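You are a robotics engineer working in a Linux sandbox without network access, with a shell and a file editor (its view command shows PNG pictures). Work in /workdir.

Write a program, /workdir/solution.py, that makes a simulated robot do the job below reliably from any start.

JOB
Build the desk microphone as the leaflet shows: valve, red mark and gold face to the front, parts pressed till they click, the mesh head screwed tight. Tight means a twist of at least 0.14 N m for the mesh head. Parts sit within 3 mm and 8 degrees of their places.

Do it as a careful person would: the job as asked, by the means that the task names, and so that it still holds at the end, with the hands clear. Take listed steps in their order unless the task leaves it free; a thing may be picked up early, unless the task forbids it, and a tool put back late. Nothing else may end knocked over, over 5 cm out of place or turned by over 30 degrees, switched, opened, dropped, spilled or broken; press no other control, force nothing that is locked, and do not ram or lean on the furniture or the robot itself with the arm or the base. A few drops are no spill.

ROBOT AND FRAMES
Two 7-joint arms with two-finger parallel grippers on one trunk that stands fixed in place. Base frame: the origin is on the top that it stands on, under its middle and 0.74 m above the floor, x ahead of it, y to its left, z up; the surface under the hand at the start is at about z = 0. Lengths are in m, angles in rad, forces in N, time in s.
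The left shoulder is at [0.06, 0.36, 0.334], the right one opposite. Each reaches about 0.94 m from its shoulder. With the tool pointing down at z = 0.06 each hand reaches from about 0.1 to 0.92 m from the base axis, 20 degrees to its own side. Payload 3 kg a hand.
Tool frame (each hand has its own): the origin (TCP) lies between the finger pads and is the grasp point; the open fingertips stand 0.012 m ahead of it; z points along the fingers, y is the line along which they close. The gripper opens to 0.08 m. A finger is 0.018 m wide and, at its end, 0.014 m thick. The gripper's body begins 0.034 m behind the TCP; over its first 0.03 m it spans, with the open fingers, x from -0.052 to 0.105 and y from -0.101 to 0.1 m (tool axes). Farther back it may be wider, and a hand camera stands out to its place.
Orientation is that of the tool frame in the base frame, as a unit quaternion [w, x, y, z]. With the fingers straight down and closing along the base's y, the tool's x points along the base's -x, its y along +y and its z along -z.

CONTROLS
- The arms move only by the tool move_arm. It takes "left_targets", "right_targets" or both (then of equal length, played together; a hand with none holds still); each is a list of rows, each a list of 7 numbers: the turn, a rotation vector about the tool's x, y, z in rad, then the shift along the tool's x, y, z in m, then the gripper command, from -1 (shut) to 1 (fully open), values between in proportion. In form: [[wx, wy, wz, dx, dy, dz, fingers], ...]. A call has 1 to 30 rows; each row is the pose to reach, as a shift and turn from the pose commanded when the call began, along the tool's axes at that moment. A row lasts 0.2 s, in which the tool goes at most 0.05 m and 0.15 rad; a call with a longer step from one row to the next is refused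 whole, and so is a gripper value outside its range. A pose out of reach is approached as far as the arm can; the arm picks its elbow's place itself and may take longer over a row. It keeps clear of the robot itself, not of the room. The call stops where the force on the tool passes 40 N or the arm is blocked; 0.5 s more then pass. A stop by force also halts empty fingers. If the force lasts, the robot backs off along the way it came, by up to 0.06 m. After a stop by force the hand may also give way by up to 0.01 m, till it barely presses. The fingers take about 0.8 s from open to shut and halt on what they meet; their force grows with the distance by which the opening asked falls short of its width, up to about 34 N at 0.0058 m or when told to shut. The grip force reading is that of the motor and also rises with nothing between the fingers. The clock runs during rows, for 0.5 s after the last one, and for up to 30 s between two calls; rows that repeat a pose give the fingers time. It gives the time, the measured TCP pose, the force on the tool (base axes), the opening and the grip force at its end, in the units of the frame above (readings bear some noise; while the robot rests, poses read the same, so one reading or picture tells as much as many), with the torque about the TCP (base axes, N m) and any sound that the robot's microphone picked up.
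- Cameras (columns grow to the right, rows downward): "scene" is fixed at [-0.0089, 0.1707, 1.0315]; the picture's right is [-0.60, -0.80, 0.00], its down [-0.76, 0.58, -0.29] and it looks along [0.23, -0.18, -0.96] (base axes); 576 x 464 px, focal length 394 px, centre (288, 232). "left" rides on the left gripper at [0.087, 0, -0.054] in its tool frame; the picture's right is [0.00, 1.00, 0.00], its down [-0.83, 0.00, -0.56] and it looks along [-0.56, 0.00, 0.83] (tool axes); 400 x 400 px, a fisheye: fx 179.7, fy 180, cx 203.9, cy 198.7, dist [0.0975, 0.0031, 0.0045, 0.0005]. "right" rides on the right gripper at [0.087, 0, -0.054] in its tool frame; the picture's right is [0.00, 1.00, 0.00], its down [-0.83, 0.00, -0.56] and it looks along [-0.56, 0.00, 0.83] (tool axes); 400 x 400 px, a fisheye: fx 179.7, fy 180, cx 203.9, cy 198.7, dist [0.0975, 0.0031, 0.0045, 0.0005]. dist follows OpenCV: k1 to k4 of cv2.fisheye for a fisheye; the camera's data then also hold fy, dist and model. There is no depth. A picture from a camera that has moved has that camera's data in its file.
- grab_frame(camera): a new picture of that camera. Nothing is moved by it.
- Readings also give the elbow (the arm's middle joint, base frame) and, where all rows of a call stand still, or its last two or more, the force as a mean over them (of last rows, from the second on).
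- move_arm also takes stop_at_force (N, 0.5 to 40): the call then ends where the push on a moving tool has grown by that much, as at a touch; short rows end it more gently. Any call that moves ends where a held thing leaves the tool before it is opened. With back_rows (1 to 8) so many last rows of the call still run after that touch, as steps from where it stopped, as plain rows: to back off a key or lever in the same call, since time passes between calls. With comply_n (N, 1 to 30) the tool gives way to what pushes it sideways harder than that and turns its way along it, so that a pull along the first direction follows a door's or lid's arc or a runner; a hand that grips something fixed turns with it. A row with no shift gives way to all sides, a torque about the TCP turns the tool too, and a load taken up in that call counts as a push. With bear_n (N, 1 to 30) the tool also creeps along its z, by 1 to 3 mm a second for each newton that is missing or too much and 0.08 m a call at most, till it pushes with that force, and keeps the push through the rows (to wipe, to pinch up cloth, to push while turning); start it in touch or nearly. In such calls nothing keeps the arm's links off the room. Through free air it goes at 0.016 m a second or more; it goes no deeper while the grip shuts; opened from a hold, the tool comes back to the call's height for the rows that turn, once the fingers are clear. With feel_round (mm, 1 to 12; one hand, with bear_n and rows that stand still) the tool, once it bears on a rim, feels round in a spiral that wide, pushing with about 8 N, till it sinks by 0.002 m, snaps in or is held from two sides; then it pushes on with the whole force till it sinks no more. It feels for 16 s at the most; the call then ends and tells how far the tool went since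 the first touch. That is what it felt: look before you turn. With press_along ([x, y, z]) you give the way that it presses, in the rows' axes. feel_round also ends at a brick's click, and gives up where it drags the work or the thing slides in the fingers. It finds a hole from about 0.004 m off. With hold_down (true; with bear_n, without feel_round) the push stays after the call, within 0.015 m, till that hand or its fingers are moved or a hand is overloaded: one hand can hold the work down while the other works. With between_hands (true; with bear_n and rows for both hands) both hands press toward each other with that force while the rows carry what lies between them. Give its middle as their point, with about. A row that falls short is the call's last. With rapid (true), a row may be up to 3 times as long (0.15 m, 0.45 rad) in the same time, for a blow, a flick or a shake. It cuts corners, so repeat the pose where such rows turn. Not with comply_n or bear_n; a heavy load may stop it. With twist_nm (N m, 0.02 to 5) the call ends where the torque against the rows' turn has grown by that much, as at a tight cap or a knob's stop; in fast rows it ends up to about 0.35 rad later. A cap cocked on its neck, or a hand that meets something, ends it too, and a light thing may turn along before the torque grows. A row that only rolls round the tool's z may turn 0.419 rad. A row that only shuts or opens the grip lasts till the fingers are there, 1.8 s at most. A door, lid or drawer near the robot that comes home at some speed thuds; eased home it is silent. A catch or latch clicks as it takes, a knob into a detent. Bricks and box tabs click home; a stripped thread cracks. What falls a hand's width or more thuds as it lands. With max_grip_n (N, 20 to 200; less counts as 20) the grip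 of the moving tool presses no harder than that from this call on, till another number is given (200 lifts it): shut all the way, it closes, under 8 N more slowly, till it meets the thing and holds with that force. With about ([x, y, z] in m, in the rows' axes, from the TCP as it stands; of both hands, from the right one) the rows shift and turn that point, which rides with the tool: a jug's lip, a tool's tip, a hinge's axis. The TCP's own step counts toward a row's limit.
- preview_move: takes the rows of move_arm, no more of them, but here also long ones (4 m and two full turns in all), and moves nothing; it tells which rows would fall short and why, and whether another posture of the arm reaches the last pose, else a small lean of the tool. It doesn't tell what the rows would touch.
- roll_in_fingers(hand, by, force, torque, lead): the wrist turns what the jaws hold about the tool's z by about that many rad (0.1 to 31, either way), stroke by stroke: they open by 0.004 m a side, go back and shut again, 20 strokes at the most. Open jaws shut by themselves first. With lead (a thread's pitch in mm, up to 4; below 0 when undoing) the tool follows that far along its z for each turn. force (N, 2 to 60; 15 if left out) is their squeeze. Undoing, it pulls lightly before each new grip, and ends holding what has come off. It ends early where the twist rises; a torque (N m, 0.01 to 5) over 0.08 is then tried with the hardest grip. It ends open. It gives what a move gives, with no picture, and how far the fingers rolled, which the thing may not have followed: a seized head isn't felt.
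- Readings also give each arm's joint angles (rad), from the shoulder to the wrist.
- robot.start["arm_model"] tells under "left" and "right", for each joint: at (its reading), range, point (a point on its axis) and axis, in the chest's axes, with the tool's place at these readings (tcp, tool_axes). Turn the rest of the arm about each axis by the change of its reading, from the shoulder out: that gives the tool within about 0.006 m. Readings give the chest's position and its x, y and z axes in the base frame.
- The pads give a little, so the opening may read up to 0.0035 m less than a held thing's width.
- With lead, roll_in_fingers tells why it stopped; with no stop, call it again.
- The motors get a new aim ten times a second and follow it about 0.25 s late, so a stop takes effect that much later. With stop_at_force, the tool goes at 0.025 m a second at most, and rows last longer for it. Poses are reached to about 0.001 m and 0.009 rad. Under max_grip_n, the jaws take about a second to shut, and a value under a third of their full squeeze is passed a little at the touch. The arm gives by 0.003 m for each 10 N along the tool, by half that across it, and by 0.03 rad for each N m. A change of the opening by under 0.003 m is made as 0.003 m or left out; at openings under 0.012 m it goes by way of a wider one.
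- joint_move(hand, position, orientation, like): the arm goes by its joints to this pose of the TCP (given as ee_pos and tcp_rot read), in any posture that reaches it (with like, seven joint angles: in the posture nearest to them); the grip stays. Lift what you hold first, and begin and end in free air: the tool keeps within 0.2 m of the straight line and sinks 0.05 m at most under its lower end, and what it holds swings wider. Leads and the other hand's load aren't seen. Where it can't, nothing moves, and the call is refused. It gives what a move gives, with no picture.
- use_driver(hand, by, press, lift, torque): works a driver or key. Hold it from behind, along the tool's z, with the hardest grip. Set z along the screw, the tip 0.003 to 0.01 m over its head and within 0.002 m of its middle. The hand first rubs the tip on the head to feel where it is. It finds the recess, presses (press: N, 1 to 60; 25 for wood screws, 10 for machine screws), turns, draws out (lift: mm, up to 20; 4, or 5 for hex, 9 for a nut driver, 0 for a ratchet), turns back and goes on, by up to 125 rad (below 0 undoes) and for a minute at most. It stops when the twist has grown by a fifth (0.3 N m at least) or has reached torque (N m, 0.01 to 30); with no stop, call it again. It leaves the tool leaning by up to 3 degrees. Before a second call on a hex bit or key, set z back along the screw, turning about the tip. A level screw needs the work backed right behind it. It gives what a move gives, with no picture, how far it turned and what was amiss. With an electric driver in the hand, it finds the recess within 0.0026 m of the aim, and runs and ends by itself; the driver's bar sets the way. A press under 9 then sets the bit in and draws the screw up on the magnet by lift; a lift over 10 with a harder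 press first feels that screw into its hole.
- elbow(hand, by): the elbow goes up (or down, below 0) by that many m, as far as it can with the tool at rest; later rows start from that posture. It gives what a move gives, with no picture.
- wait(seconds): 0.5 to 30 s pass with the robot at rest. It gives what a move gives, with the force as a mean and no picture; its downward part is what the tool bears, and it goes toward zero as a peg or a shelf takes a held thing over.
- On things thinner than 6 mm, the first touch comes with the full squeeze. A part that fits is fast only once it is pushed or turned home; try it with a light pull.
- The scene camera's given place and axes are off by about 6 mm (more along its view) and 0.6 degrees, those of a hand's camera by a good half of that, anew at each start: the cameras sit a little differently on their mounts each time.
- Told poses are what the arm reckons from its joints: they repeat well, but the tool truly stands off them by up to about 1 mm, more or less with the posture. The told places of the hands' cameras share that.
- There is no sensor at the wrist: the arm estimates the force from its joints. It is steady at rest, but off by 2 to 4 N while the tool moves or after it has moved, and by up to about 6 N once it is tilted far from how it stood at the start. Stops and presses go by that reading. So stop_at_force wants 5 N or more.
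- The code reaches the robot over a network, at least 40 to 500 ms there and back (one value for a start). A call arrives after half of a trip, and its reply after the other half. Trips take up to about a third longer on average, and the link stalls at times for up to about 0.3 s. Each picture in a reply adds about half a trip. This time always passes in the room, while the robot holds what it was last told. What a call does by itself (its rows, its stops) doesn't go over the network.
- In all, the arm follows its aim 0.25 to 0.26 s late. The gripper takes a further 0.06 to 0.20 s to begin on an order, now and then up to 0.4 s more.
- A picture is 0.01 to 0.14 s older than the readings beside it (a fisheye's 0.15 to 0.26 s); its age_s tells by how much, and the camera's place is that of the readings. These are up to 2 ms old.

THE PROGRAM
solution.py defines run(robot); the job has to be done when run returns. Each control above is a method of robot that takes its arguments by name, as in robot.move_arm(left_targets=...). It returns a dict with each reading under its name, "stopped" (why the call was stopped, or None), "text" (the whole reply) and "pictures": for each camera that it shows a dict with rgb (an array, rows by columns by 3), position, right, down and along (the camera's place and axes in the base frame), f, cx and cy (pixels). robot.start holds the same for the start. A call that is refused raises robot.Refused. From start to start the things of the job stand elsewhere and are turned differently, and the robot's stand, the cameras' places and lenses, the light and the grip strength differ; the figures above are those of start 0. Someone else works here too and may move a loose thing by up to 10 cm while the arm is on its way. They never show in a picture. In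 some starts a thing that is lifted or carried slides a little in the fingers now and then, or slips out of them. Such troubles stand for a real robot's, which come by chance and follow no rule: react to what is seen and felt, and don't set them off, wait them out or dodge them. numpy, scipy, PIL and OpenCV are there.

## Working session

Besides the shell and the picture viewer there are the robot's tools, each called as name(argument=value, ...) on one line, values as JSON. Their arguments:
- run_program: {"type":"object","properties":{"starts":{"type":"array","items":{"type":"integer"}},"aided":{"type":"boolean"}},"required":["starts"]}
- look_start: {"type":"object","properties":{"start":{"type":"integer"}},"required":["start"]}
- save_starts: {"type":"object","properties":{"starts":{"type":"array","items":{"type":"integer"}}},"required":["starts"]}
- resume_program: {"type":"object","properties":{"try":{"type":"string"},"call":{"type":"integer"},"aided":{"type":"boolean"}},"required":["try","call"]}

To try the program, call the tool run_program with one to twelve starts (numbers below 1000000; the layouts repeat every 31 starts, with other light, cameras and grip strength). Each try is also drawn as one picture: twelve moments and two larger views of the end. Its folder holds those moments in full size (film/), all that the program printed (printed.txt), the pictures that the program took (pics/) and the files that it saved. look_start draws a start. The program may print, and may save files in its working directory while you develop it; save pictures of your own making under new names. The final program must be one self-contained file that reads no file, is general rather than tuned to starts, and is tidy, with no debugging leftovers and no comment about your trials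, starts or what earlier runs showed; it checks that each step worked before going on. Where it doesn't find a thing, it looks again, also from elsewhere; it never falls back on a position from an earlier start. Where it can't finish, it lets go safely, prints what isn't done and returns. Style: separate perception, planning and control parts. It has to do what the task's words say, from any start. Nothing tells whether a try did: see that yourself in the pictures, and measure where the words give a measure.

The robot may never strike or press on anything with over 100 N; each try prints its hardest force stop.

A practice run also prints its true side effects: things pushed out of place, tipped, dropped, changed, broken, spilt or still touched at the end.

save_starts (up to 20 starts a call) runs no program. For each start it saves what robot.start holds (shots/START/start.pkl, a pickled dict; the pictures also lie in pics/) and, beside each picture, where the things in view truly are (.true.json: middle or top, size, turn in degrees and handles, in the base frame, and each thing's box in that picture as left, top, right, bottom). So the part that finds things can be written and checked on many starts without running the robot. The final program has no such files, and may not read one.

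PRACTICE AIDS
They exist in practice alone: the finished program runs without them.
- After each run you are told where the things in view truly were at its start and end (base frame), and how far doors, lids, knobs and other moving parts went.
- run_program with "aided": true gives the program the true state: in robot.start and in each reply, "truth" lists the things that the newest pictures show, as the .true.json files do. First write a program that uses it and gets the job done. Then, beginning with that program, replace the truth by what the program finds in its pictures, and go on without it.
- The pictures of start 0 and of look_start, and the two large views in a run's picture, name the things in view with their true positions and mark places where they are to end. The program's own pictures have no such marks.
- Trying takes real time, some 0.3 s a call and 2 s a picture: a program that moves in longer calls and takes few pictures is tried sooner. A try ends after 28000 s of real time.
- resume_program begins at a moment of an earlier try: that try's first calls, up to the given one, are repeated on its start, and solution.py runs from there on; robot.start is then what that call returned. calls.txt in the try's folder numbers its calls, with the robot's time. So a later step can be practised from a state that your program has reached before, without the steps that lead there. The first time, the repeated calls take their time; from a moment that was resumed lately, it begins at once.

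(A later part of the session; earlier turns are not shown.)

```bash
cd /workdir; cat src/6_job.py
```

```text
# ======================================================================================
# The job
# ======================================================================================

LOOSE_PARTS = [part for part in STEPS if not part.slot]
MOVABLE = [FOOT, *LOOSE_PARTS, *FALLEN]

# Stand-ins for what has not been found yet.
UNSEEN_PARTS = Body([Block(250, -50, 0, 85, 440, 880)])
UNSEEN_LEAFLET = Body([Block(560, 0, 0, 266, 380, 1200)])
UNSEEN_RACK = Body([Block(315, -400, 0, 180, 60, 220), *(solid.moved(standing(0.315, -0.255)) for solid in ROOM)])


class Bench:
    """What is known of the things on the bench."""

    def __init__(self):
        self.places = {}        # of the things that stand on the bench or in the rack
        self.fitted = {}        # poses of the parts on the microphone, in the foot's frame
        self.last_seen = {}     # for things whose place is lost: near where to look first
        self.fell = set()       # parts that may have fallen over
        self.latches = 0        # how many should be heard to hold, with the parts fitted so far
        self.held = None
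        self.foot_moved = False

    def find(self, thing, place):
        self.places[thing] = place
        self.last_seen.pop(thing.itself, None)
        self.foot_moved &= thing is not FOOT

    def lose(self, thing):
        """Notes that a thing is no longer where it stood."""
        self.last_seen[thing.itself] = self.places[thing][:3, 3]
        if thing is FOOT:
            self.foot_moved = True
        else:
            del self.places[thing]

    def place(self, thing):
        return self.places[FOOT] @ self.fitted[thing] if thing in self.fitted else self.places[thing]

    def seat(self, part):
        return self.places[FOOT] @ pose(np.array(part.seat) * MM)

    def slot(self, part):
        return in_slot(part, self.places[RACK])

    def shape(self, thing):
        """The thing as it now looks: the foot comes with the parts on it."""
        if thing is not FOOT:
            return thing
        return replace(FOOT, solids=FOOT.solids + [solid.moved(place) for part, place in self.fitted.items()
                                                   for solid in part.solids])

    def missing(self):
        known = [thing.itself for thing in (*self.places, *self.fitted, self.held) if thing]
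        return [FOOT] * self.foot_moved + [part for part in STEPS if part not in known]

    def lying(self, part):
        """The part's fallen form if it does not stand upright, else None."""
        return next((thing for thing in FALLEN if thing.part is part and thing in self.places), None)

    def bodies(self, *without):
        left_out = (*without, *self.fitted) if FOOT in without else without
        return [thing.at(self.place(thing)) for thing in (*self.places, *self.fitted) if thing not in left_out]

    def surroundings(self, *without):
        room = Body(ROOM, self.places[RACK]) if RACK in self.places else UNSEEN_RACK
        return self.bodies(*without) + [Body([solid], room.pose) for solid in room.solids]

    def obstacles(self, *without):
        bodies = self.surroundings(*without)
        if LEAFLET not in self.places:
            bodies.append(UNSEEN_LEAFLET)
        if self.missing():
            bodies.append(UNSEEN_PARTS)
        if RACK in self.places and (SCREEN in self.missing() or len(self.fitted) < STEPS.index(SCREEN)):
            bodies.append(Body(SCREEN_BERTH, self.slot(SCREEN)))
        if self.foot_moved:
            top = self.shape(FOOT).at(np.eye(4)).bounds()[1][2]
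            bodies.append(Body([Round(0, 0, 0, top / MM, 160)], self.places[FOOT]))
        return bodies


class Pilot:
    """Takes the arms about, clear of everything on the bench."""

    SLIDE_ROOM = 15 * MM

    def __init__(self, rig, bench):
        self.arms, self.bench = rig.arms, bench

    def space(self, arm):
        """The arm's room as things stand. A held part gets room below it, in case it slides."""
        other, load = self.arms[other_hand(arm.hand)], arm.load
        if load:
            load = Body(load.solids + [solid.moved(pose(-UP * self.SLIDE_ROOM)) for solid in load.solids], load.pose)
        return Space(arm.hand, self.bench.obstacles(), other.joints, arm.opening, load, arm.barred)

    def free_space(self, arm, gap, *without):
        """The room of the bare arm once it has the bench to itself."""
        return Space(arm.hand, self.bench.obstacles(*without), REST_POSTURE, gap, barred=arm.barred)

    def travel(self, arm, posture):
        path = self.space(arm).route(arm.joints, posture)
        path = fake_drop(self, arm, path)  #DEV
        stopped = arm.follow(path) if path else REFUSED
        if stopped:
            raise Trouble(f"the {arm.hand} arm did not get through: {brief(stopped)}")

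    def rest(self, arm):
        if np.abs(arm.joints - REST_POSTURE).max() > 0.1:
            self.travel(arm, REST_POSTURE)

    def take_turn(self, arm):
        """Clears the bench for one arm."""
        self.rest(self.arms[other_hand(arm.hand)])

    def approach(self, arm, stroke):
        """Goes to the top of a stroke. One that cannot be got to is barred for later plans."""
        if stroke.posture is None:
            raise Trouble(f"the {arm.hand} arm has no room for that move")
        self.take_turn(arm)
        try:
            self.travel(arm, stroke.posture)
        except Trouble as trouble:
            if REFUSED in str(trouble):
                arm.barred.append(stroke.low)
            raise

    def reach(self, arm, tool):
        """Goes to a tool pose if it is clear. Returns whether it got there."""
        stroke = best_stroke(self.space(arm), tool, 0, arm.joints, least=0)
        if stroke.posture is None:
            return False
        try:
            self.travel(arm, stroke.posture)
        except Trouble as trouble:
            log('TROUBLE', trouble)  #DEV
            return False
        return True


class Scout:
    """Finds the things with the hands' cameras and keeps the bench's record of them true."""

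    OVERVIEWS = ({"right": (0.24, -0.22), "left": (0.24, 0.18)}, {"right": (0.27, -0.32), "left": (0.27, 0.02)})
    CALIBRATION_LOOKS = ((0.19, 0, 25, 20), (0.19, 70, 25, 25), (0.17, 140, 20, 15), (0.23, 70, 10, 5),
                         (0.17, -30, 35, 30), (0.2, 105, 15, 15), (0.2, 35, 30, 10), (0.22, -60, 20, 20))
    SEARCH_SPOTS = [np.array([x, y, 0.02]) for x in (0.16, 0.34) for y in (0.22, -0.04, -0.3)]
    ACROSS_RACK = (0, 15, -15, 180, 165, -165)  # headings from which the flat parts show their faces

    def __init__(self, pilot):
        self.pilot, self.arms, self.bench = pilot, pilot.arms, pilot.bench
        self.fruitless = Counter()  # searches of the whole bench that did not turn up a thing

    def survey(self):
        """Measures both cameras and finds everything."""
        overviews = self.find_landmarks()
        views = [view for arm in self.arms.values() for view in self.calibrate(arm)]
        views += [View(view.picture, arm.mount, view.blockers) for arm, view in overviews]
        rack = filled_rack(self.bench.places[RACK])
        if view := self.peek(carried(rack.pose, UP * 0.03), headings=self.ACROSS_RACK):
            views.append(view)
            rack.pose = fit_along_rack(view, rack).pose
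        found = fit(nearest_views(views, rack), rack, freedom(3 * MM, 1 * MM, yaw=0.003))
        log('rack', rack.pose, found.pose, found.support)  #DEV
        self.note_rack(found.pose)
        self.locate_missing(views)

    def note_rack(self, place):
        self.bench.places[RACK] = place
        self.bench.places.update({part: self.bench.slot(part) for part in STEPS if part.slot})

    def find_landmarks(self):
        """Finds the foot, the leaflet and the rack from high above the bench. Returns the arms' views."""
        overviews = []
        for spots in self.OVERVIEWS:
            for hand, spot in spots.items():
                if self.pilot.reach(arm := self.arms[hand], tool_pose((*spot, 0.31), 0)):
                    overviews.append((arm, arm.look()))
            views = [view for _, view in overviews]
            foot, rack = search(views, [FOOT], ROBOT_BODY).get(FOOT), search_rack(views)
            leaflets = colour_peaks(views, LEAFLET, ROBOT_BODY, 1)
            log('landmarks', *[x for f in (foot, rack) if f for x in (f.pose, f.support)], *(leaflets[0] if leaflets else ()))  #DEV
            if foot and rack and leaflets and min(foot.support, rack.support) > 0.4:
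                self.bench.places.update({FOOT: foot.pose, LEAFLET: leaflets[0][1]})
                self.note_rack(rack.pose)
                return overviews
        raise Trouble("the foot, the rack or the leaflet is not to be seen")

    def calibrate(self, arm):
        """Measures how a hand's camera sits on its mount, from looks at the foot. Returns those views."""
        self.pilot.take_turn(arm)
        foot, views, pads = self.bench.places[FOOT], [], []
        side = -1 if arm.hand == "left" else 1
        for distance, heading, tilt, ahead in self.CALIBRATION_LOOKS:
            tool = look_pose(carried(foot, UP * 0.028), distance, side * heading, tilt, ahead)
            if len(views) < 5 and self.pilot.reach(arm, tool):
                views.append(arm.look())
                pads.append(Body(finger_pads(arm.gap), arm.tool))
        found = fit_mount(views, foot, pads) if len(views) >= 4 else None
        if found: log('calibrated', arm.hand, arm.mount @ found.mount, 'foot', found.pose, found.support, len(views))  #DEV
        if not found or found.support < 0.72:
            raise Trouble(f"the {arm.hand} camera's views of the foot do not agree")
        arm.mount, self.bench.places[FOOT] = arm.mount @ found.mount, found.pose
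        return [view.remounted(found.mount) for view in views]

    def peek(self, target, earlier=(), headings=range(0, 360, 45), arms=()):
        """A slanting view of a point, away from where the earlier views were taken; None if out of reach."""
        in_the_way = [body for body in ROBOT_BODY + self.bench.bodies() if body.distance(target) > 0.015]
        options = []
        for arm in arms or [arm for arm in self.arms.values() if arm.load] or self.arms.values():
            space = Space(arm.hand, self.bench.obstacles(), REST_POSTURE, arm.opening, arm.load)
            for distance, heading, (tilt, ahead) in itertools.product((0.2, 0.28, 0.4), headings, ((25, 20), (40, 25))):
                tool = look_pose(target, distance, heading, tilt, ahead)
                eye = carried(tool, CAMERA[:3, 3])
                if any(body.hides(target[None], eye, 0.005)[0] for body in in_the_way):
                    continue
                stroke = best_stroke(space, tool, 0, arm.joints, least=0)
                repeats = sum(length(view.eye - eye) < 0.08 for view in earlier)
                if stroke.posture is not None:
                    options.append((stroke.cost + 2 * repeats + 20 * distance - tilt / 20, arm, tool))
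        for _, arm, tool in sorted(options, key=lambda option: option[0])[:3]:
            self.pilot.take_turn(arm)
            if self.pilot.reach(arm, tool):
                return self.look(arm)
        return None

    def look(self, arm):
        """A view that knows what the held part hides."""
        view = arm.look()
        return view.behind([Body(arm.load.solids, arm.tool @ arm.load.pose)]) if arm.load else view

    def search(self, things, views):
        """Looks for things all over the bench and notes the places that are sure. Returns the doubtful places."""
        shapes = {self.bench.shape(thing): thing for thing in things}
        shapes.update({thing: thing for thing in FALLEN if thing.part in things and thing.part in self.bench.fell})
        views = [view.behind(self.bench.bodies(*things)) for view in views]
        doubtful = []
        others = ROBOT_BODY + self.bench.surroundings(*things)
        for shape, found in search(views, shapes, others, self.bench.places[RACK]).items():
            log('search', shape.name, found.pose, found.support, found.colour, found.close)  #DEV
            views_needed = 0 if shapes[shape] is FOOT else 2 if shape.itself in self.bench.fell else 1
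            if (found.support >= 0.6 and found.close >= views_needed
                    or found.support >= 0.4 and found.merit >= 0.62 and found.close >= 3):
                self.bench.find(shapes[shape], found.pose)
            elif found.merit >= 0.42:
                doubtful.append(carried(found.pose, UP * 0.03))
        return doubtful

    def locate_missing(self, views=()):
        """Finds every thing whose place is not known: looks closer at doubtful places, then all over the bench."""
        views, visited = list(views), []
        hints = [np.append(self.bench.last_seen[thing][:2], 0.02)
                 for thing in self.bench.missing() if thing in self.bench.last_seen]
        spots = hints + sorted(self.SEARCH_SPOTS, key=lambda spot: sum(length(spot - hint) for hint in hints))
        while self.bench.missing():
            doubtful = self.search(self.bench.missing(), views) if views else []
            targets = [spot for spot in doubtful if sum(length(spot - other) < 0.03 for other in visited) < 3]
            if not targets and self.bench.missing():
                if not spots:
                    self.start_afresh()
                targets = [spots.pop(0)]
            for target in targets:
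                visited.append(target)
                if view := self.peek(target, views):
                    views.append(view)
                    self.drop_moved(view)

    def start_afresh(self):
        """A thing that is nowhere to be seen may have been taken for another one, so all are to be found anew."""
        names = ", ".join(thing.name for thing in self.bench.missing())
        self.bench.fell.update(self.bench.missing())
        self.fruitless[names] += 1
        if self.fruitless[names] > 2:
            raise Defect(f"nowhere to be found: {names}")
        for thing in LOOSE_PARTS + FALLEN:
            if thing in self.bench.places:
                self.bench.lose(thing)
        raise Trouble(f"not to be seen: {names}")

    def drop_moved(self, view, target=None):
        """Refines the target's place and forgets those of things near by that have left them. Returns these things."""
        moved = []
        for thing, place in self.bench.places.items():
            if thing not in MOVABLE or thing is not target and length(place[:3, 3] - view.eye) > 0.3:
                continue
            clear = view.behind(self.bench.bodies(thing) + [part.at(self.bench.place(part))
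                                                            for part in self.bench.fitted if thing is FOOT])
            found = fit_near(clear, thing, place)
            in_sight = found.count >= 20 and clear.sees(carried(place, UP[None] * thing.levels[-1] * MM))[0]
            if thing is target or found.support < 0.3 and in_sight: log('   check', thing.name, found.pose, found.support, found.count)  #DEV
< truncated lines 294-669 >
...       log('before', inverse(raised(home, part.entry * MM + height)) @ arm.tool)  #DEV
        return home

    def height_over(self, home):
        return self.arm.tool[2, 3] - home[2, 3]

    def lower(self, part, home):
        """Lowers the held part until something bears it. Returns whether it is then in its place."""
        arm, snug = self.arm, part.snug * MM
        for _ in range(6):
            stopped = None
            for level, speed in ((0.008, 0.015), (-0.005, 0.008)):
                if not stopped and arm.aim[2, 3] > home[2, 3] + level:
                    stopped = arm.rise(home[2, 3] + level - arm.aim[2, 3], speed, stop_at_force=6)
            touch = self.height_over(home)
            log('touch %.1f' % (touch * 1000), arm.reading('wrist_force'), (arm.tool - home)[:2, 3] * 1000)  #DEV
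            if stopped == FELL_SHORT:
                arm.barred.append(home)
                raise Trouble(stopped)
            if touch > snug:
                arm.push(7)
                arm.push(4)
                log('borne %.1f' % (self.height_over(home) * 1000), arm.reading('wrist_force'), (arm.tool - home)[:2, 3] * 1000)  #DEV
                arm.ease()
            if not snug < self.height_over(home) < touch - 1.5 * MM:
                break
        return self.height_over(home) <= snug or arm.rig.latched > self.bench.latches

    def gauge(self, part, home):
        """Feels beside the hole how far a part has slid, which the camera misses edge on. Returns its true home."""
        arm = self.arm
        top = raised(home, part.entry * MM + min(self.height_over(home) + 3 * MM, HOVER))
        for above in (top, top @ pose((0, 3.5 * MM, 0))):
            arm.move(above, 0.025)
        arm.move(raised(arm.aim, home[2, 3] + (part.entry - 1) * MM - top[2, 3]), 0.008, stop_at_force=6)
        slide = self.height_over(home) - part.entry * MM
        log('gauge %.1f' % (slide * 1000), arm.reading('wrist_force'))  #DEV
        if slide < 2.5 * MM:
            return home
        arm.load = arm.gripped = part.at(inverse(raised(home, slide)) @ home @ arm.load.pose)
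        return raised(home, slide)

    def probe(self, part, home):
        """Gets the held part down into its place, trying ever farther aside while it meets a rim."""
        axes = np.column_stack([unit(np.cross(home[:3, 1], UP)), home[:3, 1]])
        for offset in probe_offsets(part):
            self.arm.rise(0.005, 0.02)
            self.arm.settle(raised(pose(axes @ offset) @ home, self.height_over(home)), 0.01)
            self.check_hold()
            if self.lower(part, home):
                return
        self.badly_held = not part.slot
        raise Trouble(f"the {part.name} does not go in")

    def press(self, part, home, due):
        """Presses ever harder until the latch clicks; a part that has none is pressed down firmly."""
        arm, floor = self.arm, min(self.height_over(home) - 3 * MM, -2.5 * MM)
        P = []  #DEV
        for step in (8, *[3] * 24):
            arm.push(step)
            P.append('%.1f:%.0f,%.0f,%.0f' % (self.height_over(home) * 1000, *arm.force))  #DEV
            pressed = arm.rig.latched >= due and (part.clicks or arm.force[2] >= self.FIRM)
            if pressed or arm.force[2] >= self.HARDEST or self.height_over(home) < floor:
                break
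        log('press', *P)  #DEV
        arm.ease()

    def fasten(self, part, home, due):
        """Presses a part home and opens the fingers. Unless all latches then hold, it is gripped anew as it sits."""
        arm = self.arm
        for _ in range(3):
            self.press(part, home, due)
            arm.fingers(release_opening(self.hold), rows=3)
            if arm.rig.latched >= due:
                return
            arm.rise(max(1.5 * MM - self.height_over(home), 0), 0.02)
            arm.fingers(0)
        self.badly_held = not part.slot
        raise Trouble(f"the {part.name} does not click")

    def cap(self, above_thread):
        """Lowers the head over the capsule without leaning on anything: a sideways push unlatches the plate."""
        for _ in range(3):
            if not self.arm.move(above_thread, 0.012, stop_at_force=6):
                return
            log('cap stop %.1f' % (self.height_over(above_thread) * 1000), self.arm.reading('wrist_force'))  #DEV
            if self.height_over(above_thread) < 2 * MM:
                return
        self.take_anew("does not go over the capsule")

    def let_go(self, rise):
        arm, opening = self.arm, release_opening(self.hold)
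        if arm.opening != opening:
            arm.fingers(opening)
        arm.load = self.arm = self.hold = self.bench.held = None
        self.badly_held = False
        if rise:
            arm.rise(rise)


class HeadDriver:
    """Screws the head down, stroke by stroke.

    The plate under the head unlatches at a sideways push of a few newtons. So the fingers first feel for the
    head's axis, close in two stages and only when they stand on it, and the robot listens after every step.
    """

    GRIP_HEIGHT = 34.5 * MM
    WIDE, NARROW = 0.07, 0.0575       # openings for coming down, and between grips
    GRIP_FORCE = 11                   # the fingers slip before the foot turns (N)
    GIVE = 0.15 * MM                  # of finger and microphone, for each newton that the grip's motor feels
    STEP = 0.16                       # rad
    FREE_RUN, LONGEST_RUN = 18.2, 30  # the head turns freely for at least and at most so long (rad)
    TIGHT = 0.15                      # N m; the reading is noisy, so the head has to bear that in three strokes
    MARK_ASTRAY = math.radians(12)    # what is allowed, and what the picture may be off

    def __init__(self, scout):
        self.scout, self.pilot, self.bench = scout, scout.pilot, scout.bench
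        self.turned = 0.0
        self.arm = self.span = None
        self.origin = None            # the tool on the head's axis, turned as it is for a grip
        self.width = None             # the opening at which both fingers just touch

    def tighten(self):
        self.scout.locate_missing()
        seat = self.bench.seat(HEAD)
        sweep = cheapest(plan_sweep(self.pilot.free_space(arm, self.WIDE), carried(seat, UP * self.GRIP_HEIGHT),
                                    yaw_of(seat)) for arm in self.pilot.arms.values())
        if sweep.hand is None:
            raise Trouble("neither hand can turn the mesh head")
        log('sweep', sweep.hand, sweep.stroke.posture.round(1), sweep.span, inverse(seat) @ sweep.stroke.low)  #DEV
        self.arm = arm = self.pilot.arms[sweep.hand]
        arm.fingers(self.WIDE)
        self.pilot.approach(arm, sweep.stroke)
        self.scout.check_things(arm.look(), FOOT)
        self.origin, self.span = sweep.stroke.low.copy(), sweep.span
        self.origin[:2, 3] = self.bench.seat(HEAD)[:2, 3]
        try:
            if stopped := arm.move(self.origin, 0.025, stop_at_force=8):
                raise Trouble(f"the fingers did not get round the mesh head: {brief(stopped)}")
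            self.feel_axis()
            self.screw()
            self.check_mark()
        finally:
            arm.fingers(self.WIDE)
            arm.rise(sweep.stroke.height)

    @property
    def popped(self):
        return self.arm.rig.latched < self.bench.latches

    @property
    def off_axis(self):
        """Where the tool stands from the head's axis, along and across its fingers as they are turned for a grip."""
        return (inverse(self.origin) @ self.arm.tool)[:2, 3]

    def tool_at(self, angle, along=0.0, down=0.0):
        return self.origin @ pose(turn=(0, 0, angle)) @ pose((along, 0, down))

    def spin(self, angle, **offsets):
        """Turns the tool about the head's axis by the last joint alone."""
        turn = angle - turn_of(inverse(self.origin) @ self.arm.tool)[2]
        stopped = self.arm.swing(spun(self.arm.hand, self.arm.joints, turn), self.tool_at(angle, **offsets))
        if stopped and "left the tool" not in stopped:
            raise Trouble(f"the hand does not turn: {brief(stopped)}")

    def touch(self, angle, side):
        """Moves the open hand sideways till a finger meets the head. Returns how far off the axis that was."""
        arm, start = self.arm, self.tool_at(angle)
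        for shift in np.arange(0.7, 7, 0.35) * MM:
            arm.move(start @ pose((0, side * shift, 0)), 0.01)
            if (push := arm.reading("finger_force")) > 0.55:
                reached = (inverse(start) @ arm.tool)[1, 3]
                note('touch', shift=shift, reached=reached, push=push)  #DEV
                arm.move(start, 0.01)
                return reached - side * push * self.GIVE
        raise Trouble("the fingers do not feel the mesh head")

    def feel_axis(self):
        """Finds the head's axis and width by touching it from four sides."""
        directions, middles, plays = [], [], []
        self.arm.fingers(self.NARROW + 4 * MM)
        self.arm.fingers(self.NARROW)
        for angle in (self.span, 0):
            self.spin(angle)
            ends = [self.touch(angle, side) for side in (1, -1)]
            directions.append(self.tool_at(angle)[:2, 1])
            middles.append(np.mean(ends))
            plays.append(ends[0] - ends[1])
        log('axis', np.linalg.solve(directions, middles) * 1000, 'plays', np.array(plays) * 1000, [n['push'] for n in _REC['notes'] if n['kind'] == 'touch'][-4:])  #DEV
        if abs(plays[0] - plays[1]) > 1.5 * MM or not 1.5 * MM < np.mean(plays) < 7 * MM:
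            raise Trouble("the fingers' touches on the mesh head do not agree")
        self.origin[:2, 3] += np.linalg.solve(directions, middles)
        self.width = self.NARROW - np.mean(plays) - 0.6 * MM
        self.relatch()

    def line_up(self):
        """Turns the open hand back for a grip, and shakes its joints loose till it stands midway round the head."""
        self.spin(0)
        for tolerance in np.linspace(0.35, 0.7, 12) * MM:
            if abs(error := self.off_axis[1]) < tolerance:
                return
            note('nudge', error=error)  #DEV
            aim = self.arm.aim @ pose((0, -0.3 * error, 0))
            self.arm.play([aim @ pose(turn=(0, 0, turn)) for turn in (0.06, 0.12, 0.06, 0)])
        raise Trouble("the hand does not settle on the mesh head's axis")

    def grip(self):
        self.line_up()
        self.arm.fingers(self.width + 1.1 * MM, rows=3)
        self.arm.fingers(self.width - self.GRIP_FORCE / GRIP_STIFFNESS - 0.1 * MM, rows=2)
        excess = self.arm.reading("finger_force") - self.GRIP_FORCE
        self.width += 0.3 * np.clip(excess, -4, 4) / GRIP_STIFFNESS

    def relatch(self):
        """A plate that has come unlatched takes again when it is set straight and let go."""
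        for _ in range(3):
            if self.popped:
                self.grip()
                self.spin(0, down=2 * MM)
                self.arm.fingers(self.NARROW, rows=8)
        if self.popped:
            raise Defect("the head plate came unlatched")

    def screw(self):
        """Runs the head down in long strokes, then feels for the tight spot in short ones."""
        twists = [0.0]
        while sum(twist >= self.TIGHT for twist in twists) < 3:
            if self.turned > self.LONGEST_RUN:
                raise Defect("the mesh head does not get tight")
            angle = 0.1 if twists[-1] >= 0.09 else np.clip(self.FREE_RUN - self.turned, 0.2, self.span)
            twists.append(self.stroke(angle))

    def stroke(self, angle):
        """Grips, turns and lets go. Returns the twist that the head bore at the end."""
        arm = self.arm
        self.grip()
        along = self.off_axis[0]
        p0 = self.off_axis * 1000; track = [np.zeros(2)]  #DEV
        reached, step = 0.0, angle / math.ceil(angle / self.STEP - 0.01)
        while reached < angle - step / 2 and not self.popped:
            reached += step
            self.spin(reached, along=along, down=0.6 * MM + reached * HEAD_LEAD)
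            track.append((inverse(self.tool_at(reached, along)) @ arm.tool)[:2, 3] * 1000)  #DEV
        if (popped := self.popped) and reached:
            reached -= step / 2
            self.spin(reached, along=along, down=2 * MM)
        self.turned += reached
        borne = arm.reading("moment")[2]
        f1 = arm.reading("finger_force")  #DEV
        arm.fingers(self.NARROW, rows=3)
        note('stroke', angle=angle, turned=self.turned, F=f1, twist=borne - arm.reading("moment")[2], p0=p0, track=np.abs(track).max(), truth=truth_of(arm.rig, 'mesh head', 'head plate', 'microphone foot'))  #DEV
        if popped:
            self.relatch()
            self.feel_axis()
            return 0.0
        return borne - arm.reading("moment")[2]

    def check_mark(self):
        """Sees that the plate has not turned along with the head."""
        self.spin(0)
        view = self.arm.look().behind(self.bench.bodies(PLATE))
        place = self.bench.place(PLATE)
        turned = best_turn([view], PLATE, place)
        S = [n for n in _REC['notes'] if n['kind'] == 'stroke']; log('strokes', len(S), 'nudges', sum(n['kind'] == 'nudge' for n in _REC['notes']), 'max off %.1f' % max(n['track'] for n in S), ' '.join('%.1f:%.0fN:%.0f' % (n['turned'], n['F'], n['twist'] * 100) for n in S[-8:]), S[-1]['truth'])  #DEV
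        log('mark', inverse(place) @ turned)  #DEV
        note('mark', hand=self.arm.hand, mount=self.arm.mount, place=place)  #DEV
        if apart(turned, place)[1] > self.MARK_ASTRAY:
            raise Defect("the red mark has turned away from the front")


def persist(step, *arguments, tries=8):
    """Tries a step until it goes without trouble."""
    for tries_left in reversed(range(tries)):
        try:
            return step(*arguments)
        except Trouble as trouble:
            log('TROUBLE', trouble)  #DEV
            if not tries_left:
                raise
            print(f"Trying again: {trouble}.")


def run(robot):
    rig = Rig(robot)
    pilot = Pilot(rig, Bench())
    scout = Scout(pilot)
    fitter = Fitter(scout)
    steps = [("find the parts", scout.survey)]
    for part in STEPS:
        steps.append((f"fit the {part.name}", partial(fitter.install, part)))
        if part is HEAD:
            steps.append(("screw the mesh head tight", HeadDriver(scout).tighten))
    restore_state(rig, pilot.bench, steps)  #DEV
    try:
        while steps:
            log('-----', steps[0][0]); note_state(rig, pilot.bench, steps[0][0])  #DEV
            persist(steps[0][1])
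            steps.pop(0)
        print("The microphone is built.")
    except (Trouble, Defect) as reason:
        log('GAVE UP', reason)  #DEV
        print(f"Stopped: {reason}. Not done: {', '.join(name for name, _ in steps)}.")
    fitter.give_up()
    for arm in rig.arms.values():
        with suppress(Trouble):
            persist(pilot.rest, arm, tries=3)
```

```bash
cd /workdir; sed -n 292,670p src/6_job.py
```

```text
            in_sight = found.count >= 20 and clear.sees(carried(place, UP[None] * thing.levels[-1] * MM))[0]
            if thing is target or found.support < 0.3 and in_sight: log('   check', thing.name, found.pose, found.support, found.count)  #DEV
            if thing is target and found.support >= (0.45 if thing is FOOT else 0.33):
                self.bench.places[thing] = best_turn([clear], thing, found.pose) if thing is PLATE else found.pose
            elif thing is target and found.count >= 12 or in_sight and found.support < 0.2:
                moved.append(thing)
        for thing in moved:
            self.bench.lose(thing)
        return [thing.itself for thing in moved]

    def check_things(self, view, target=None):
        """Refines the target's place. Trouble if it or a thing near by has been moved."""
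        if moved := self.drop_moved(view, target):
            self.search(moved, [view])
            raise Trouble("no longer in its place: " + ", ".join(thing.name for thing in moved))

    def see_standing(self, arm, part):
        """Where a part stands that is about to be taken, by a fresh look."""
        view = arm.look()
        note('standing', part=part.name, hand=arm.hand, mount=arm.mount, place=self.bench.places[part])  #DEV
        self.check_things(view, part)
        place = self.bench.places[part]
        if not part.slot:
            return place
        found = fit_racked(view.behind(self.bench.bodies(part)), part, place)
        log('   racked', found.pose, found.support, found.count)  #DEV
        if found.support < 0.3:
            self.bench.lose(part)
            raise Trouble(f"the {part.name} is not in the rack")
        tipped = lean_of(found.pose) > 2 * part.lean + 0.03
        self.bench.places[part] = found.pose if tipped else upright(found.pose, 6 * MM)
        return self.bench.places[part]

    def see_between_fingers(self, arm, part):
        """Like see_standing, from close by. The shallower the view, the less it tells of the part's distance."""
        before, place = self.bench.places[part], self.see_standing(arm, part)
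        sight = unit(place[:3, 3] - carried(arm.tool, CAMERA[:3, 3]))
        level, doubt = unit(sight * (1, 1, 0)), 0.4 / (0.4 + sight[2] ** 2)
        place = pose(doubt * ((before - place)[:3, 3] @ level) * level) @ place
        return steadied(place, before) if part is PLATE else place

    def see_face(self, arm, part):
        """Measures a flat part's place along the rack, which the hand cannot see once it stands over the part."""
        place = self.bench.places[part]
        target = carried(place, UP * part.levels[0] * MM)
        if view := self.peek(target, headings=self.ACROSS_RACK, arms=[arm]):
            found = fit_along_rack(view.behind(self.bench.bodies(part)), part.at(place @ pose(turn=(0, part.lean, 0))))
            log('   face', found.pose, found.support, found.count, view.eye * 1000)  #DEV
            if found.support >= 0.5:
                self.bench.places[part] = pose((found.pose - place)[:3, 3]) @ place

    def see_load(self, arm, view, margin):
        """Notes where the held part sits in the fingers. Returns whether that is about where it was gripped.

        A slide counts as seen if it suits the view better by the margin.
        """
        part = self.bench.held
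        note('load', part=part.name, hand=arm.hand, mount=arm.mount, held=arm.load.pose)  #DEV
        log('   TRUE SLIDE', true_slide(arm, part))  #DEV
        found = fit_held(view, arm.gripped, arm.tool)
        slid = found if part.slot else fit_slid(view, arm.gripped, arm.tool)
        log('   held', found.pose @ inverse(arm.gripped.pose), found.support, 'slid', inverse(found.pose) @ slid.pose, slid.support)  #DEV
        shift, turn = apart(slid.pose, found.pose)
        margin *= 0.7 if shift > 8 * MM else 1
        has_slid = slid.support >= max(found.support + margin, 0.55) and (shift > 2.5 * MM or turn > 0.09)
        if has_slid or found.support >= 0.35:
            arm.load = part.at(slid.pose if has_slid else found.pose)
        if part is PLATE:
            turned = inverse(arm.tool) @ best_turn([view], PLATE, arm.tool @ arm.load.pose)
            arm.load = PLATE.at(steadied(turned, arm.gripped.pose))
        return bool(part.slot) or not has_slid and found.support >= 0.5 - margin

    def see_seat(self, arm, part, view):
        """Where the held part is to end, by a view of the foot and of the part that takes it."""
        view = view.behind([part.at(arm.tool @ arm.load.pose)])
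        self.check_things(view, FOOT)
        seat = self.bench.seat(part)
        if part.base:
            base = part.base.at(self.bench.place(part.base))
            view = view.behind(self.bench.bodies(part.base))
            found = fit([view], base, freedom(0.6 * MM, 0.6 * MM), reaches=(3, 2, 1.5))
            log('   base', part.base.name, pose((found.pose - base.pose)[:3, 3]), found.support, found.count)  #DEV
            if found.support >= 0.5:
                seat = pose((found.pose - base.pose)[:3, 3]) @ seat
        return seat

    def see_fitted(self, arm, part):
        """Whether a part sits in its place on the microphone, as far as a fresh look shows."""
        view = arm.look().behind(self.bench.bodies(part))
        place = self.bench.place(part)
        found = fit([view], part.at(place), freedom(1 * MM, 1 * MM, 2 * MM, yaw=0.03 * part.keyed))
        log('after', inverse(self.bench.seat(part)) @ found.pose, found.support, found.count)  #DEV
        note('after', part=part.name, hand=arm.hand, mount=arm.mount, place=place)  #DEV
        return found.count < 30 or found.support >= 0.35 and length((found.pose - place)[:3, 3]) < 3 * MM


class Fitter:
    """Takes one part at a time and presses it home."""

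    FIRM, HARDEST = 13, 30  # presses: for a part without a latch, and the most for one with (N)
    HEAD_DROP = 2.5 * MM  # the head is let go just above its thread, where it centres itself
    AWKWARD = 6           # a transfer that costs more is split in two if that is easier

    def __init__(self, scout):
        self.scout, self.pilot, self.bench = scout, scout.pilot, scout.bench
        self.arms = scout.arms
        self.arm = self.hold = self.source = None  # of the part that is held
        self.badly_held = False
        self.slides = Counter()                    # how often each part has seemed to slide

    def install(self, part):
        """One try at fitting a part, from wherever the last try ended."""
        if self.arm and not self.holds_on():
            self.note_fall()
        self.scout.locate_missing()
        if self.arm and (self.badly_held or self.hold is not part.hold):
            self.put_down()
        for _ in range(4):
            if lying := self.bench.lying(part):
                self.stand_up(lying)
                self.scout.locate_missing()
        if not self.arm:
            self.fetch(part)
        self.set_in(part)

    def note_fall(self):
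        part = self.bench.held.itself
        self.bench.last_seen[part] = self.arm.tool[:3, 3]
        self.bench.fell.add(part)
        self.let_go(0)

    # ---- taking

    def transfer(self, part, holds, source, targets):
        """The best way to take a part at source and set it at one of the targets."""
        def spaces(arm, hold):
            taking = self.pilot.free_space(arm, pick_opening(hold))
            return taking, self.pilot.free_space(arm, release_opening(hold), part)

        return cheapest(plan_transfer(part, hold, source, targets, [spaces(arm, hold) for arm in self.arms.values()])
                        for hold in holds)

    def fetch(self, part):
        """Picks a part up for setting it in; out of a tight corner, by way of a free spot on the bench."""
        if part not in self.bench.places:
            raise Trouble(f"the {part.name} does not stand upright")
        source, seat = self.bench.places[part], self.bench.seat(part)
        plan = self.transfer(part, [part.hold], source, [seat])
        if plan.cost > self.AWKWARD and not part.slot:
            for spot in parking_spots(self.bench.obstacles(part), 3):
                parking = standing(*spot, yaw_of(seat))
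                detour = self.transfer(part, [part.hold, *part.spare_holds], source, [parking])
                if (detour.cost + 3 < plan.cost
                        and self.transfer(part, [part.hold], parking, [seat]).cost < self.AWKWARD):
                    self.pick(part, detour)
                    self.put_down([parking])
                    plan = self.transfer(part, [part.hold], parking, [seat])
                    break
        self.pick(part, plan)

    def righting(self, lying, source, spots):
        """The best way to stand up a part that lies at source: in its slot, or else on one of the spots.

        On a spot it is let go as straight as the hand allows.
        """
        if lying.part.slot:
            slots = [self.bench.slot(lying.part) @ standing(0, 0, yaw) @ inverse(lying.rest) for yaw in (0, math.pi)]
            return self.transfer(lying, [lying.hold], source, slots)
        plan = Transfer()
        for share in (0.2, 0.45, 0.7):
            if plan.cost > 1.5 * self.AWKWARD:
                plan = cheapest([plan, self.transfer(lying, [lying.hold], source, righted(lying, spots, share))])
        return plan

    def stand_up(self, lying):
        """Stands a fallen part up. One that lies awkwardly for that is only laid on a free spot for now."""
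        source, spots = self.bench.places[lying], parking_spots(self.bench.obstacles(lying), 3)
        plan = righting = self.righting(lying, source, spots)
        log('righting', float(plan.cost))  #DEV
        if plan.cost > 2 * self.AWKWARD:
            laid = [standing(*spot, yaw) for spot in spots for yaw in np.radians(np.arange(0, 360, 45))]
            detours = [self.transfer(lying, [lying.hold, *lying.spare_holds], source, [place]) for place in laid]
            plan = next((detour for detour in sorted(detours, key=lambda detour: detour.cost)
                         if detour.cost + 6 < plan.cost
                         and self.righting(lying, detour.target, spots).cost < 2 * self.AWKWARD), plan)
        self.pick(lying, plan)
        if plan is righting and lying.part.slot:
            self.return_to_slot(lying, plan.target)
        else:
            self.put_down([plan.target])
            self.bench.lose(lying)

    def return_to_slot(self, lying, target):
        """Stands the held, fallen part in the rack. It swings in the fingers as it is turned upright."""
        arm, stroke = self.arm, self.stroke_to(target)
        self.pilot.approach(arm, stroke)
        self.check_hold()
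        arm.load = lying.at(fit_slid(arm.look(), arm.gripped, arm.tool).pose)
        log('   swung', arm.load.pose @ inverse(arm.gripped.pose), true_slide(arm, lying.part))  #DEV
        low = target @ inverse(arm.load.pose)
        arm.settle(raised(low, (lying.entry + 4) * MM), 0.025, stop_at_force=10)
        if not self.lower(lying, low):
            self.probe(lying, low)
        self.bench.find(lying.part, self.bench.slot(lying.part))
        arm.fingers(release_opening(self.hold))
        arm.move(arm.aim @ pose((0, 0, -0.03)), 0.025, stop_at_force=10)
        self.let_go(stroke.height)

    def pick(self, part, plan):
        if plan.hand is None:
            self.bench.lose(part)
            raise Trouble(f"neither hand can get at the {part.name}")
        log('plan', part.name, plan.hand, 'cost', float(plan.cost), 'pitch %.0f' % -math.degrees(math.asin(plan.take.low[2, 0])), plan.take.posture.round(1), 'slack %.0f' % (plan.take.slack * 1000))  #DEV
        arm, opening = self.arms[plan.hand], pick_opening(plan.hold)
        grip = inverse(self.bench.places[part]) @ plan.take.low
        arm.fingers(opening)
        if part.slot and plan.hold.flat:
            self.scout.see_face(arm, part)
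        self.pilot.approach(arm, plan.take)
        low = self.scout.see_standing(arm, part) @ grip
        if best_stroke(self.pilot.free_space(arm, opening), low, plan.take.height, least=-0.005).posture is None:
            raise Trouble(f"the {part.name} has to be taken another way")
        try:
            self.grasp(arm, part, plan.hold, grip, low)
        except Trouble:
            arm.fingers(opening)
            arm.move(raised(low, plan.take.height), 0.08)
            raise
        fake_racked(arm, part)  #DEV
        arm.rise(0.02, 0.04) or arm.move(raised(low, plan.take.height), 0.1)
        self.check_grip()

    def grasp(self, arm, part, hold, grip, low):
        if stopped := arm.move(raised(low, 0.03), 0.08) or arm.move(low, 0.025, stop_at_force=10):
            log('stop', stopped[:60])  #DEV
            arm.barred.append(low)
            self.bench.lose(part)
            raise Trouble(f"the fingers did not get down to the {part.name}")
        place = self.scout.see_between_fingers(arm, part)
        error = inverse(place @ grip) @ arm.tool
        log('at grip', error)  #DEV
        if length(error[:3, 3]) > 0.8 * MM or hold.flat and length(turn_of(error)) > 0.025:
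            arm.move(place @ grip @ inverse(arm.tool) @ arm.aim, 0.02)
        held = inverse(arm.tool) @ place
        if hold.flat:
            point = np.array(hold.point) * MM
            held = pose(carried(held, point), turn_of(inverse(grip))) @ pose(-point)
        held[1, 3] -= carried(held, np.array(hold.point) * MM)[1]
        fake_slide(arm, part)  #DEV
        arm.fingers(0, max_grip_n=200)
        log('gripped', 'gap %.1f' % (arm.gap * 1000), arm.reading('finger_force'), arm.reading('wrist_force'))  #DEV
        if not self.gap_fits(arm, hold):
            self.bench.lose(part)
            raise Trouble(f"the fingers missed the {part.name}")
        self.arm, self.hold, self.source = arm, hold, self.bench.places.pop(part)
        arm.load = arm.gripped = part.at(held)
        self.bench.held = part
        arm.look(); note('gripped', part=part.name, hand=arm.hand, mount=arm.mount, held=held); true_slide(arm, part, True)  #DEV

    @staticmethod
    def gap_fits(arm, hold):
        return max(0.4, hold.width - 5) < arm.gap / MM < hold.width + 2

    def holds_on(self):
        return self.gap_fits(self.arm, self.hold)

    def check_hold(self):
        if not self.holds_on():
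            raise Trouble(f"the {self.bench.held.name} slipped out of the fingers")

    def check_grip(self):
        """Sees that the part is still held as it was gripped. Returns the view."""
        self.check_hold()
        view = self.arm.look()
        self.check_hold()
        if not self.scout.see_load(self.arm, view, margin=0.2 + 0.06 * self.slides[self.bench.held]):
            self.slides[self.bench.held] += 1
            self.take_anew("has slid in the fingers")
        return view

    def take_anew(self, reason):
        self.badly_held = True
        raise Trouble(f"the {self.bench.held.name} {reason}")

    # ---- setting down

    def stroke_to(self, target):
        arm, part = self.arm, self.bench.held
        space = self.pilot.free_space(arm, release_opening(self.hold))
        return plan_setting(part, arm.load.pose, target, space, arm.joints)

    def put_down(self, places=()):
        """Stands the held part at one of the places, or else where it came from; a part of the rack, in its slot."""
        arm, part = self.arm, self.bench.held
        places = [self.bench.slot(part)] if part.slot else [*places, self.source, *self.free_spots()]
        strokes = map(self.stroke_to, places)
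        if not (stroke := next((stroke for stroke in strokes if stroke.posture is not None), None)):
            arm.load = arm.gripped
            raise Trouble(f"there is no place to put the {part.name} down")
        self.pilot.approach(arm, stroke)
        self.check_hold()
        stood, view = stroke.low @ arm.load.pose, arm.look()
        self.scout.see_load(arm, view, margin=0.12 if self.badly_held else 0.2)
        self.scout.check_things(view.behind([part.at(arm.tool @ arm.load.pose)]))
        low = stood @ inverse(arm.load.pose)
        if not part.slot:
            self.touch_down(low)
        elif not self.lower(part, low):
            self.probe(part, low)
        self.bench.places[part] = stood
        if self.badly_held:
            self.bench.fell.add(part.itself)
        self.let_go(stroke.height)

    def free_spots(self):
        return [standing(*spot, yaw_of(self.source)) for spot in parking_spots(self.bench.obstacles(), 5)]

    def touch_down(self, low):
        """Lowers the held part until the bench bears it, however far it may have slid."""
        arm = self.arm
        stopped = arm.move(raised(low, 0.028), 0.025, stop_at_force=6)
        if stopped in (None, FELL_SHORT):
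            stopped = arm.rise(low[2, 3] - 0.01 - arm.aim[2, 3], 0.01, stop_at_force=6)
        log('down %.1f' % (self.height_over(low) * 1000))  #DEV
        if self.height_over(low) > (0.005 if stopped == FELL_SHORT else 0.035):
            arm.barred.append(low)
            arm.rise(0.02)
            self.take_anew("does not get down to the bench")

    def give_up(self):
        """Gets rid of a part that is still held: back to its place if that can be done, else onto the bench."""
        with suppress(Trouble):
            if self.arm and self.holds_on():
                persist(self.put_down, tries=2)
        if self.arm and self.holds_on():
            with suppress(Trouble):
                self.pilot.approach(self.arm, cheapest(map(self.stroke_to, self.free_spots())))
            self.arm.rise(-self.arm.tool[2, 3], 0.02, stop_at_force=6)
        if self.arm:
            self.let_go(0.08)

    def set_in(self, part):
        arm, rig = self.arm, self.arm.rig
        stroke = self.stroke_to(self.bench.seat(part))
        if stroke.posture is None:
            self.take_anew("has to be taken another way")
        self.pilot.approach(arm, stroke)
        due = self.bench.latches + part.clicks
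        try:
            home = self.line_up(part, stroke.low)
            if part is HEAD:
                self.cap(raised(home, self.HEAD_DROP))
            else:
                if not self.lower(part, home):
                    home = self.gauge(part, home) if part.slot else home
                    self.probe(part, home)
                self.fasten(part, home, due)
        except Trouble:
            arm.rise(stroke.low[2, 3] + stroke.height - arm.aim[2, 3], 0.03, stop_at_force=25)
            raise
        self.bench.fitted[part] = inverse(self.bench.places[FOOT]) @ self.bench.seat(part)
        self.bench.latches = max(due, rig.latched)
        self.let_go(stroke.height + 0.01)
        if rig.latched < due and part is not HEAD or not self.scout.see_fitted(arm, part):
            raise Defect(f"the {part.name} did not stay in its place")

    def line_up(self, part, home):
        """Brings the held part just over its seat. Returns the tool pose at which it is home."""
        arm = self.arm
        for height in (0.004, 0.003):
            yaw = yaw_of(home @ arm.load.pose)
            seat = self.scout.see_seat(arm, part, self.check_grip())
            home = (seat if part.keyed else standing(*seat[:2, 3], yaw, seat[2, 3])) @ inverse(arm.load.pose)
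            if arm.settle(raised(home, part.entry * MM + height), 0.025, stop_at_force=10):
                log('early %.1f' % (self.height_over(home) * 1000), arm.reading('wrist_force'))  #DEV
                if self.height_over(home) > (part.entry + 6) * MM and not part.slot:
                    self.take_anew("touches too early")
        log('before', inverse(raised(home, part.entry * MM + height)) @ arm.tool)  #DEV
        return home
```

```bash
cd /workdir; dev/L 076_start152 220 | sed -n 145,215p; dev/L 076_start152 220 | grep -n -E "truth|plate" | tail
```

```text
293 0 ----- fit the head plate
293 0 plan head plate left cost 4.91 pitch 20 [1. 0.8 0.3 1.6 0.2 0.8 -1.7] slack 3
301 0 check head plate [192.8 -314.7 0.] [0. 0. -30.9] 0.84 103
301 0 redness 1.57
305 0 check head plate [192.6 -314.7 0.] [0. 0. -30.7] 0.77 136
305 0 redness 0.20
305 0 at grip [0.3 -0.1 0.3] [0. 0.2 -0.1]
306 389 gripped gap 53.2 26.10 [0.1, 1.3, 3.0]
312 0 TRUE SLIDE [0.7 -0.5 2.] tilt 0
312 0 held [0.9 -0.3 0.8] [-0. 0.3 0.] 0.63 slid [0.3 0.4 0.] [0.2 -0.2 -0.] 0.68
312 0 redness 0.05
315 0 TRUE SLIDE [0.2 -1. 2.1] tilt 0
315 0 held [0.8 -0.4 0.7] [-0. 0.3 0.] 0.65 slid [0.4 0.4 0.] [0.2 -0.2 -0.] 0.66
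315 0 redness 0.00
315 0 check foot [239.6 -53.6 0.] [0. 0. 5.4] 0.88 61
315 0 base body sleeve [0.2 -0.4 0.] [0. 0. 0.] 0.70 122
319 0 TRUE SLIDE [0.6 -1.1 1.5] tilt 0
319 0 held [1.2 -0.4 0.8] [-0. 0.3 0.] 0.65 slid [-0.6 -0.5 -0.2] [-0. 0. -0.] 0.69
319 0 redness 0.00
319 0 check foot [239.9 -53.6 0.] [0. 0. 5.4] 0.90 64
319 0 base body sleeve [-0.1 -0.5 0.] [0. 0. 0.] 0.74 96
321 408 before [-0.6 0.4 -0.1] [-0. -0.1 0.2]
323 410 ~ move_arm STOP 6 (left hand): 
323 410 touch 2.0 [0.3, 1.6, 3.3] [0.145 0.053]
330 416 ~ move_arm heard: snap
330 416 press 1.5:2,4,8 1.3:2,4,10 1.3:1,5,13 1.2:1,3,16 1.1:0,4,19 1.1:0,4,20 -0.0:1,6,20
335 0 after [-0.6 0.2 -0.5] [0. 0. -0.3] 0.75 94
335 0 ----- fit the gold capsule
335 0 plan gold capsule left cost 2.92 pitch 20 [1. 0.8 0.2 1.7 -0. 0.4 -0.4] slack 2
339 0 face [315.8 -329. 12.] [0. 0. -0.3] 0.58 41 [438.59 -295.414 198.101]
343 0 racked [314.8 -328.9 12.] [-0. -0. -0.3] 0.65 52
347 0 racked [314.6 -329. 12.] [-0. -0.1 -0.3] 0.66 60
347 0 at grip [0.1 0.3 0.] [-0.1 0.2 -0.]
348 438 gripped gap 11.5 25.60 [0.6, 1.4, 1.3]
354 0 TRUE SLIDE [-0. -0. 0.9] tilt 0
354 0 held [0.5 -0.4 0.1] [0. 0. -0.] 0.61 slid [0. 0. 0.] [0. -0. 0.] 0.61
357 0 TRUE SLIDE [-0.1 0.5 0.2] tilt 0
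357 0 held [-0.1 -0.5 0.1] [0. 0. -0.] 0.68 slid [0. 0. 0.] [0. -0. 0.] 0.68
357 0 check foot [239.2 -54.1 0.] [0. 0. 5.3] 0.92 67
357 0 base head plate [0. 0.8 0.] [0. 0. 0.] 0.82 85
361 0 TRUE SLIDE [-0.3 0.9 0.1] tilt 0
361 0 held [-0. -0.4 0.1] [0. 0. -0.] 0.61 slid [0. -0. 0.] [-0. -0. 0.] 0.61
361 0 check foot [239.4 -53.5 0.] [0. 0. 5.3] 0.93 74
361 0 base head plate [-0. 0.5 0.] [0. 0. 0.] 0.81 78
363 451 before [0.1 0.5 -0.5] [0.1 0.1 0.]
365 454 ~ move_arm STOP 5 (left hand): 
365 454 touch 3.2 [2.5, 1.5, 1.0] [0.633 -0.639]
378 464 ~ move_arm heard: snap
378 464 press 3.1:2,2,4 1.7:2,2,5 1.4:1,2,8 1.4:1,2,7 1.4:0,3,10 1.3:-0,3,13 1.3:-0,4,15 1.3:-1,4,15 1.2:-1,4,18 1.2:-1,2,20 1.0:-1,3,20 0.9:-2,3,22 0.0:-2,1,22
383 0 after [0.2 -0.1 -0.6] [0. 0. 0.1] 0.66 49
383 0 ----- fit the mesh head
383 0 plan mesh head right cost 1.90 pitch 0 [1.2 0.4 0.1 2.2 -0. 0.6 -0.3] slack 4
390 0 check mesh head [237.3 164.1 0.] [0. 0. 0.1] 0.66 97
394 0 check mesh head [236.8 164.3 0.] [0. 0. 0.1] 0.74 111
394 0 at grip [-0.2 -0.9 -0.3] [-0. 0. 0.2]
396 490 gripped gap 53.2 26.20 [0.7, 1.3, 0.3]
402 0 TRUE SLIDE [0.2 -0.7 0.4] tilt 0
402 0 held [0.2 0. 0.3] [-0. -0.2 -0.] 0.69 slid [0.1 1.5 -0.9] [3.3 0. -0.] 0.77
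406 0 TRUE SLIDE [-0.5 0.3 -0.] tilt 0
406 0 held [-0.5 0.1 0.4] [-0. -0.1 -0.] 0.71 slid [0. 0.3 -0.1] [1.1 0. 0.] 0.76
406 0 check foot [240.4 -54.8 0.] [0. 0. 5.2] 0.92 54
406 0 base head plate [-0.4 0.3 0.] [0. 0. 0.] 0.61 51
410 0 TRUE SLIDE [0.4 -0.4 -0.2] tilt 0
410 0 held [-0.5 -0. 0.4] [0. -0. 0.] 0.75 slid [0. 0.3 -0.1] [1.3 0. -0.] 0.78
410 0 check foot [240.5 -54.8 0.] [0. 0. 5.1] 0.92 57
410 0 base head plate [-0.6 -0.5 0.] [0. 0. 0.] 0.62 45
412 508 before [0.3 0.4 -0.3] [0.1 0.2 -0.1]
417 0 after [-0.2 0.8 -0.6] [0. 0. 0.] 0.73 89
417 0 ----- screw the mesh head tight
417 0 sweep left [0.1 -0.2 1.1 2.5 0.3 0.8 1.] 1.60 [0. 0. 34.5] [0. 180. 0.]
424 0 check foot [240. -53.9 0.] [0. 0. 5.2] 0.83 54
10: 47 0 search head plate [193.1 -315. 0.] [0. 0. -31.3] 0.82 0.72 1
145:293 0 ----- fit the head plate
146:293 0 plan head plate left cost 4.91 pitch 20 [1. 0.8 0.3 1.6 0.2 0.8 -1.7] slack 3
147:301 0 check head plate [192.8 -314.7 0.] [0. 0. -30.9] 0.84 103
149:305 0 check head plate [192.6 -314.7 0.] [0. 0. -30.7] 0.77 136
184:357 0 base head plate [0. 0.8 0.] [0. 0. 0.] 0.82 85
188:361 0 base head plate [-0. 0.5 0.] [0. 0. 0.] 0.81 78
206:406 0 base head plate [-0.4 0.3 0.] [0. 0. 0.] 0.61 51
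210:410 0 base head plate [-0.6 -0.5 0.] [0. 0. 0.] 0.62 45
218:655 0 strokes 17 nudges 5 max off 0.4 16.0:7N:-2 17.6:10N:-4 18.2:10N:-3 18.4:12N:3 18.6:10N:9 18.7:13N:22 18.8:9N:25 18.9:9N:27 foot -85.0/0/0 plate -90.0/120/0 head -101.0/135/0
```

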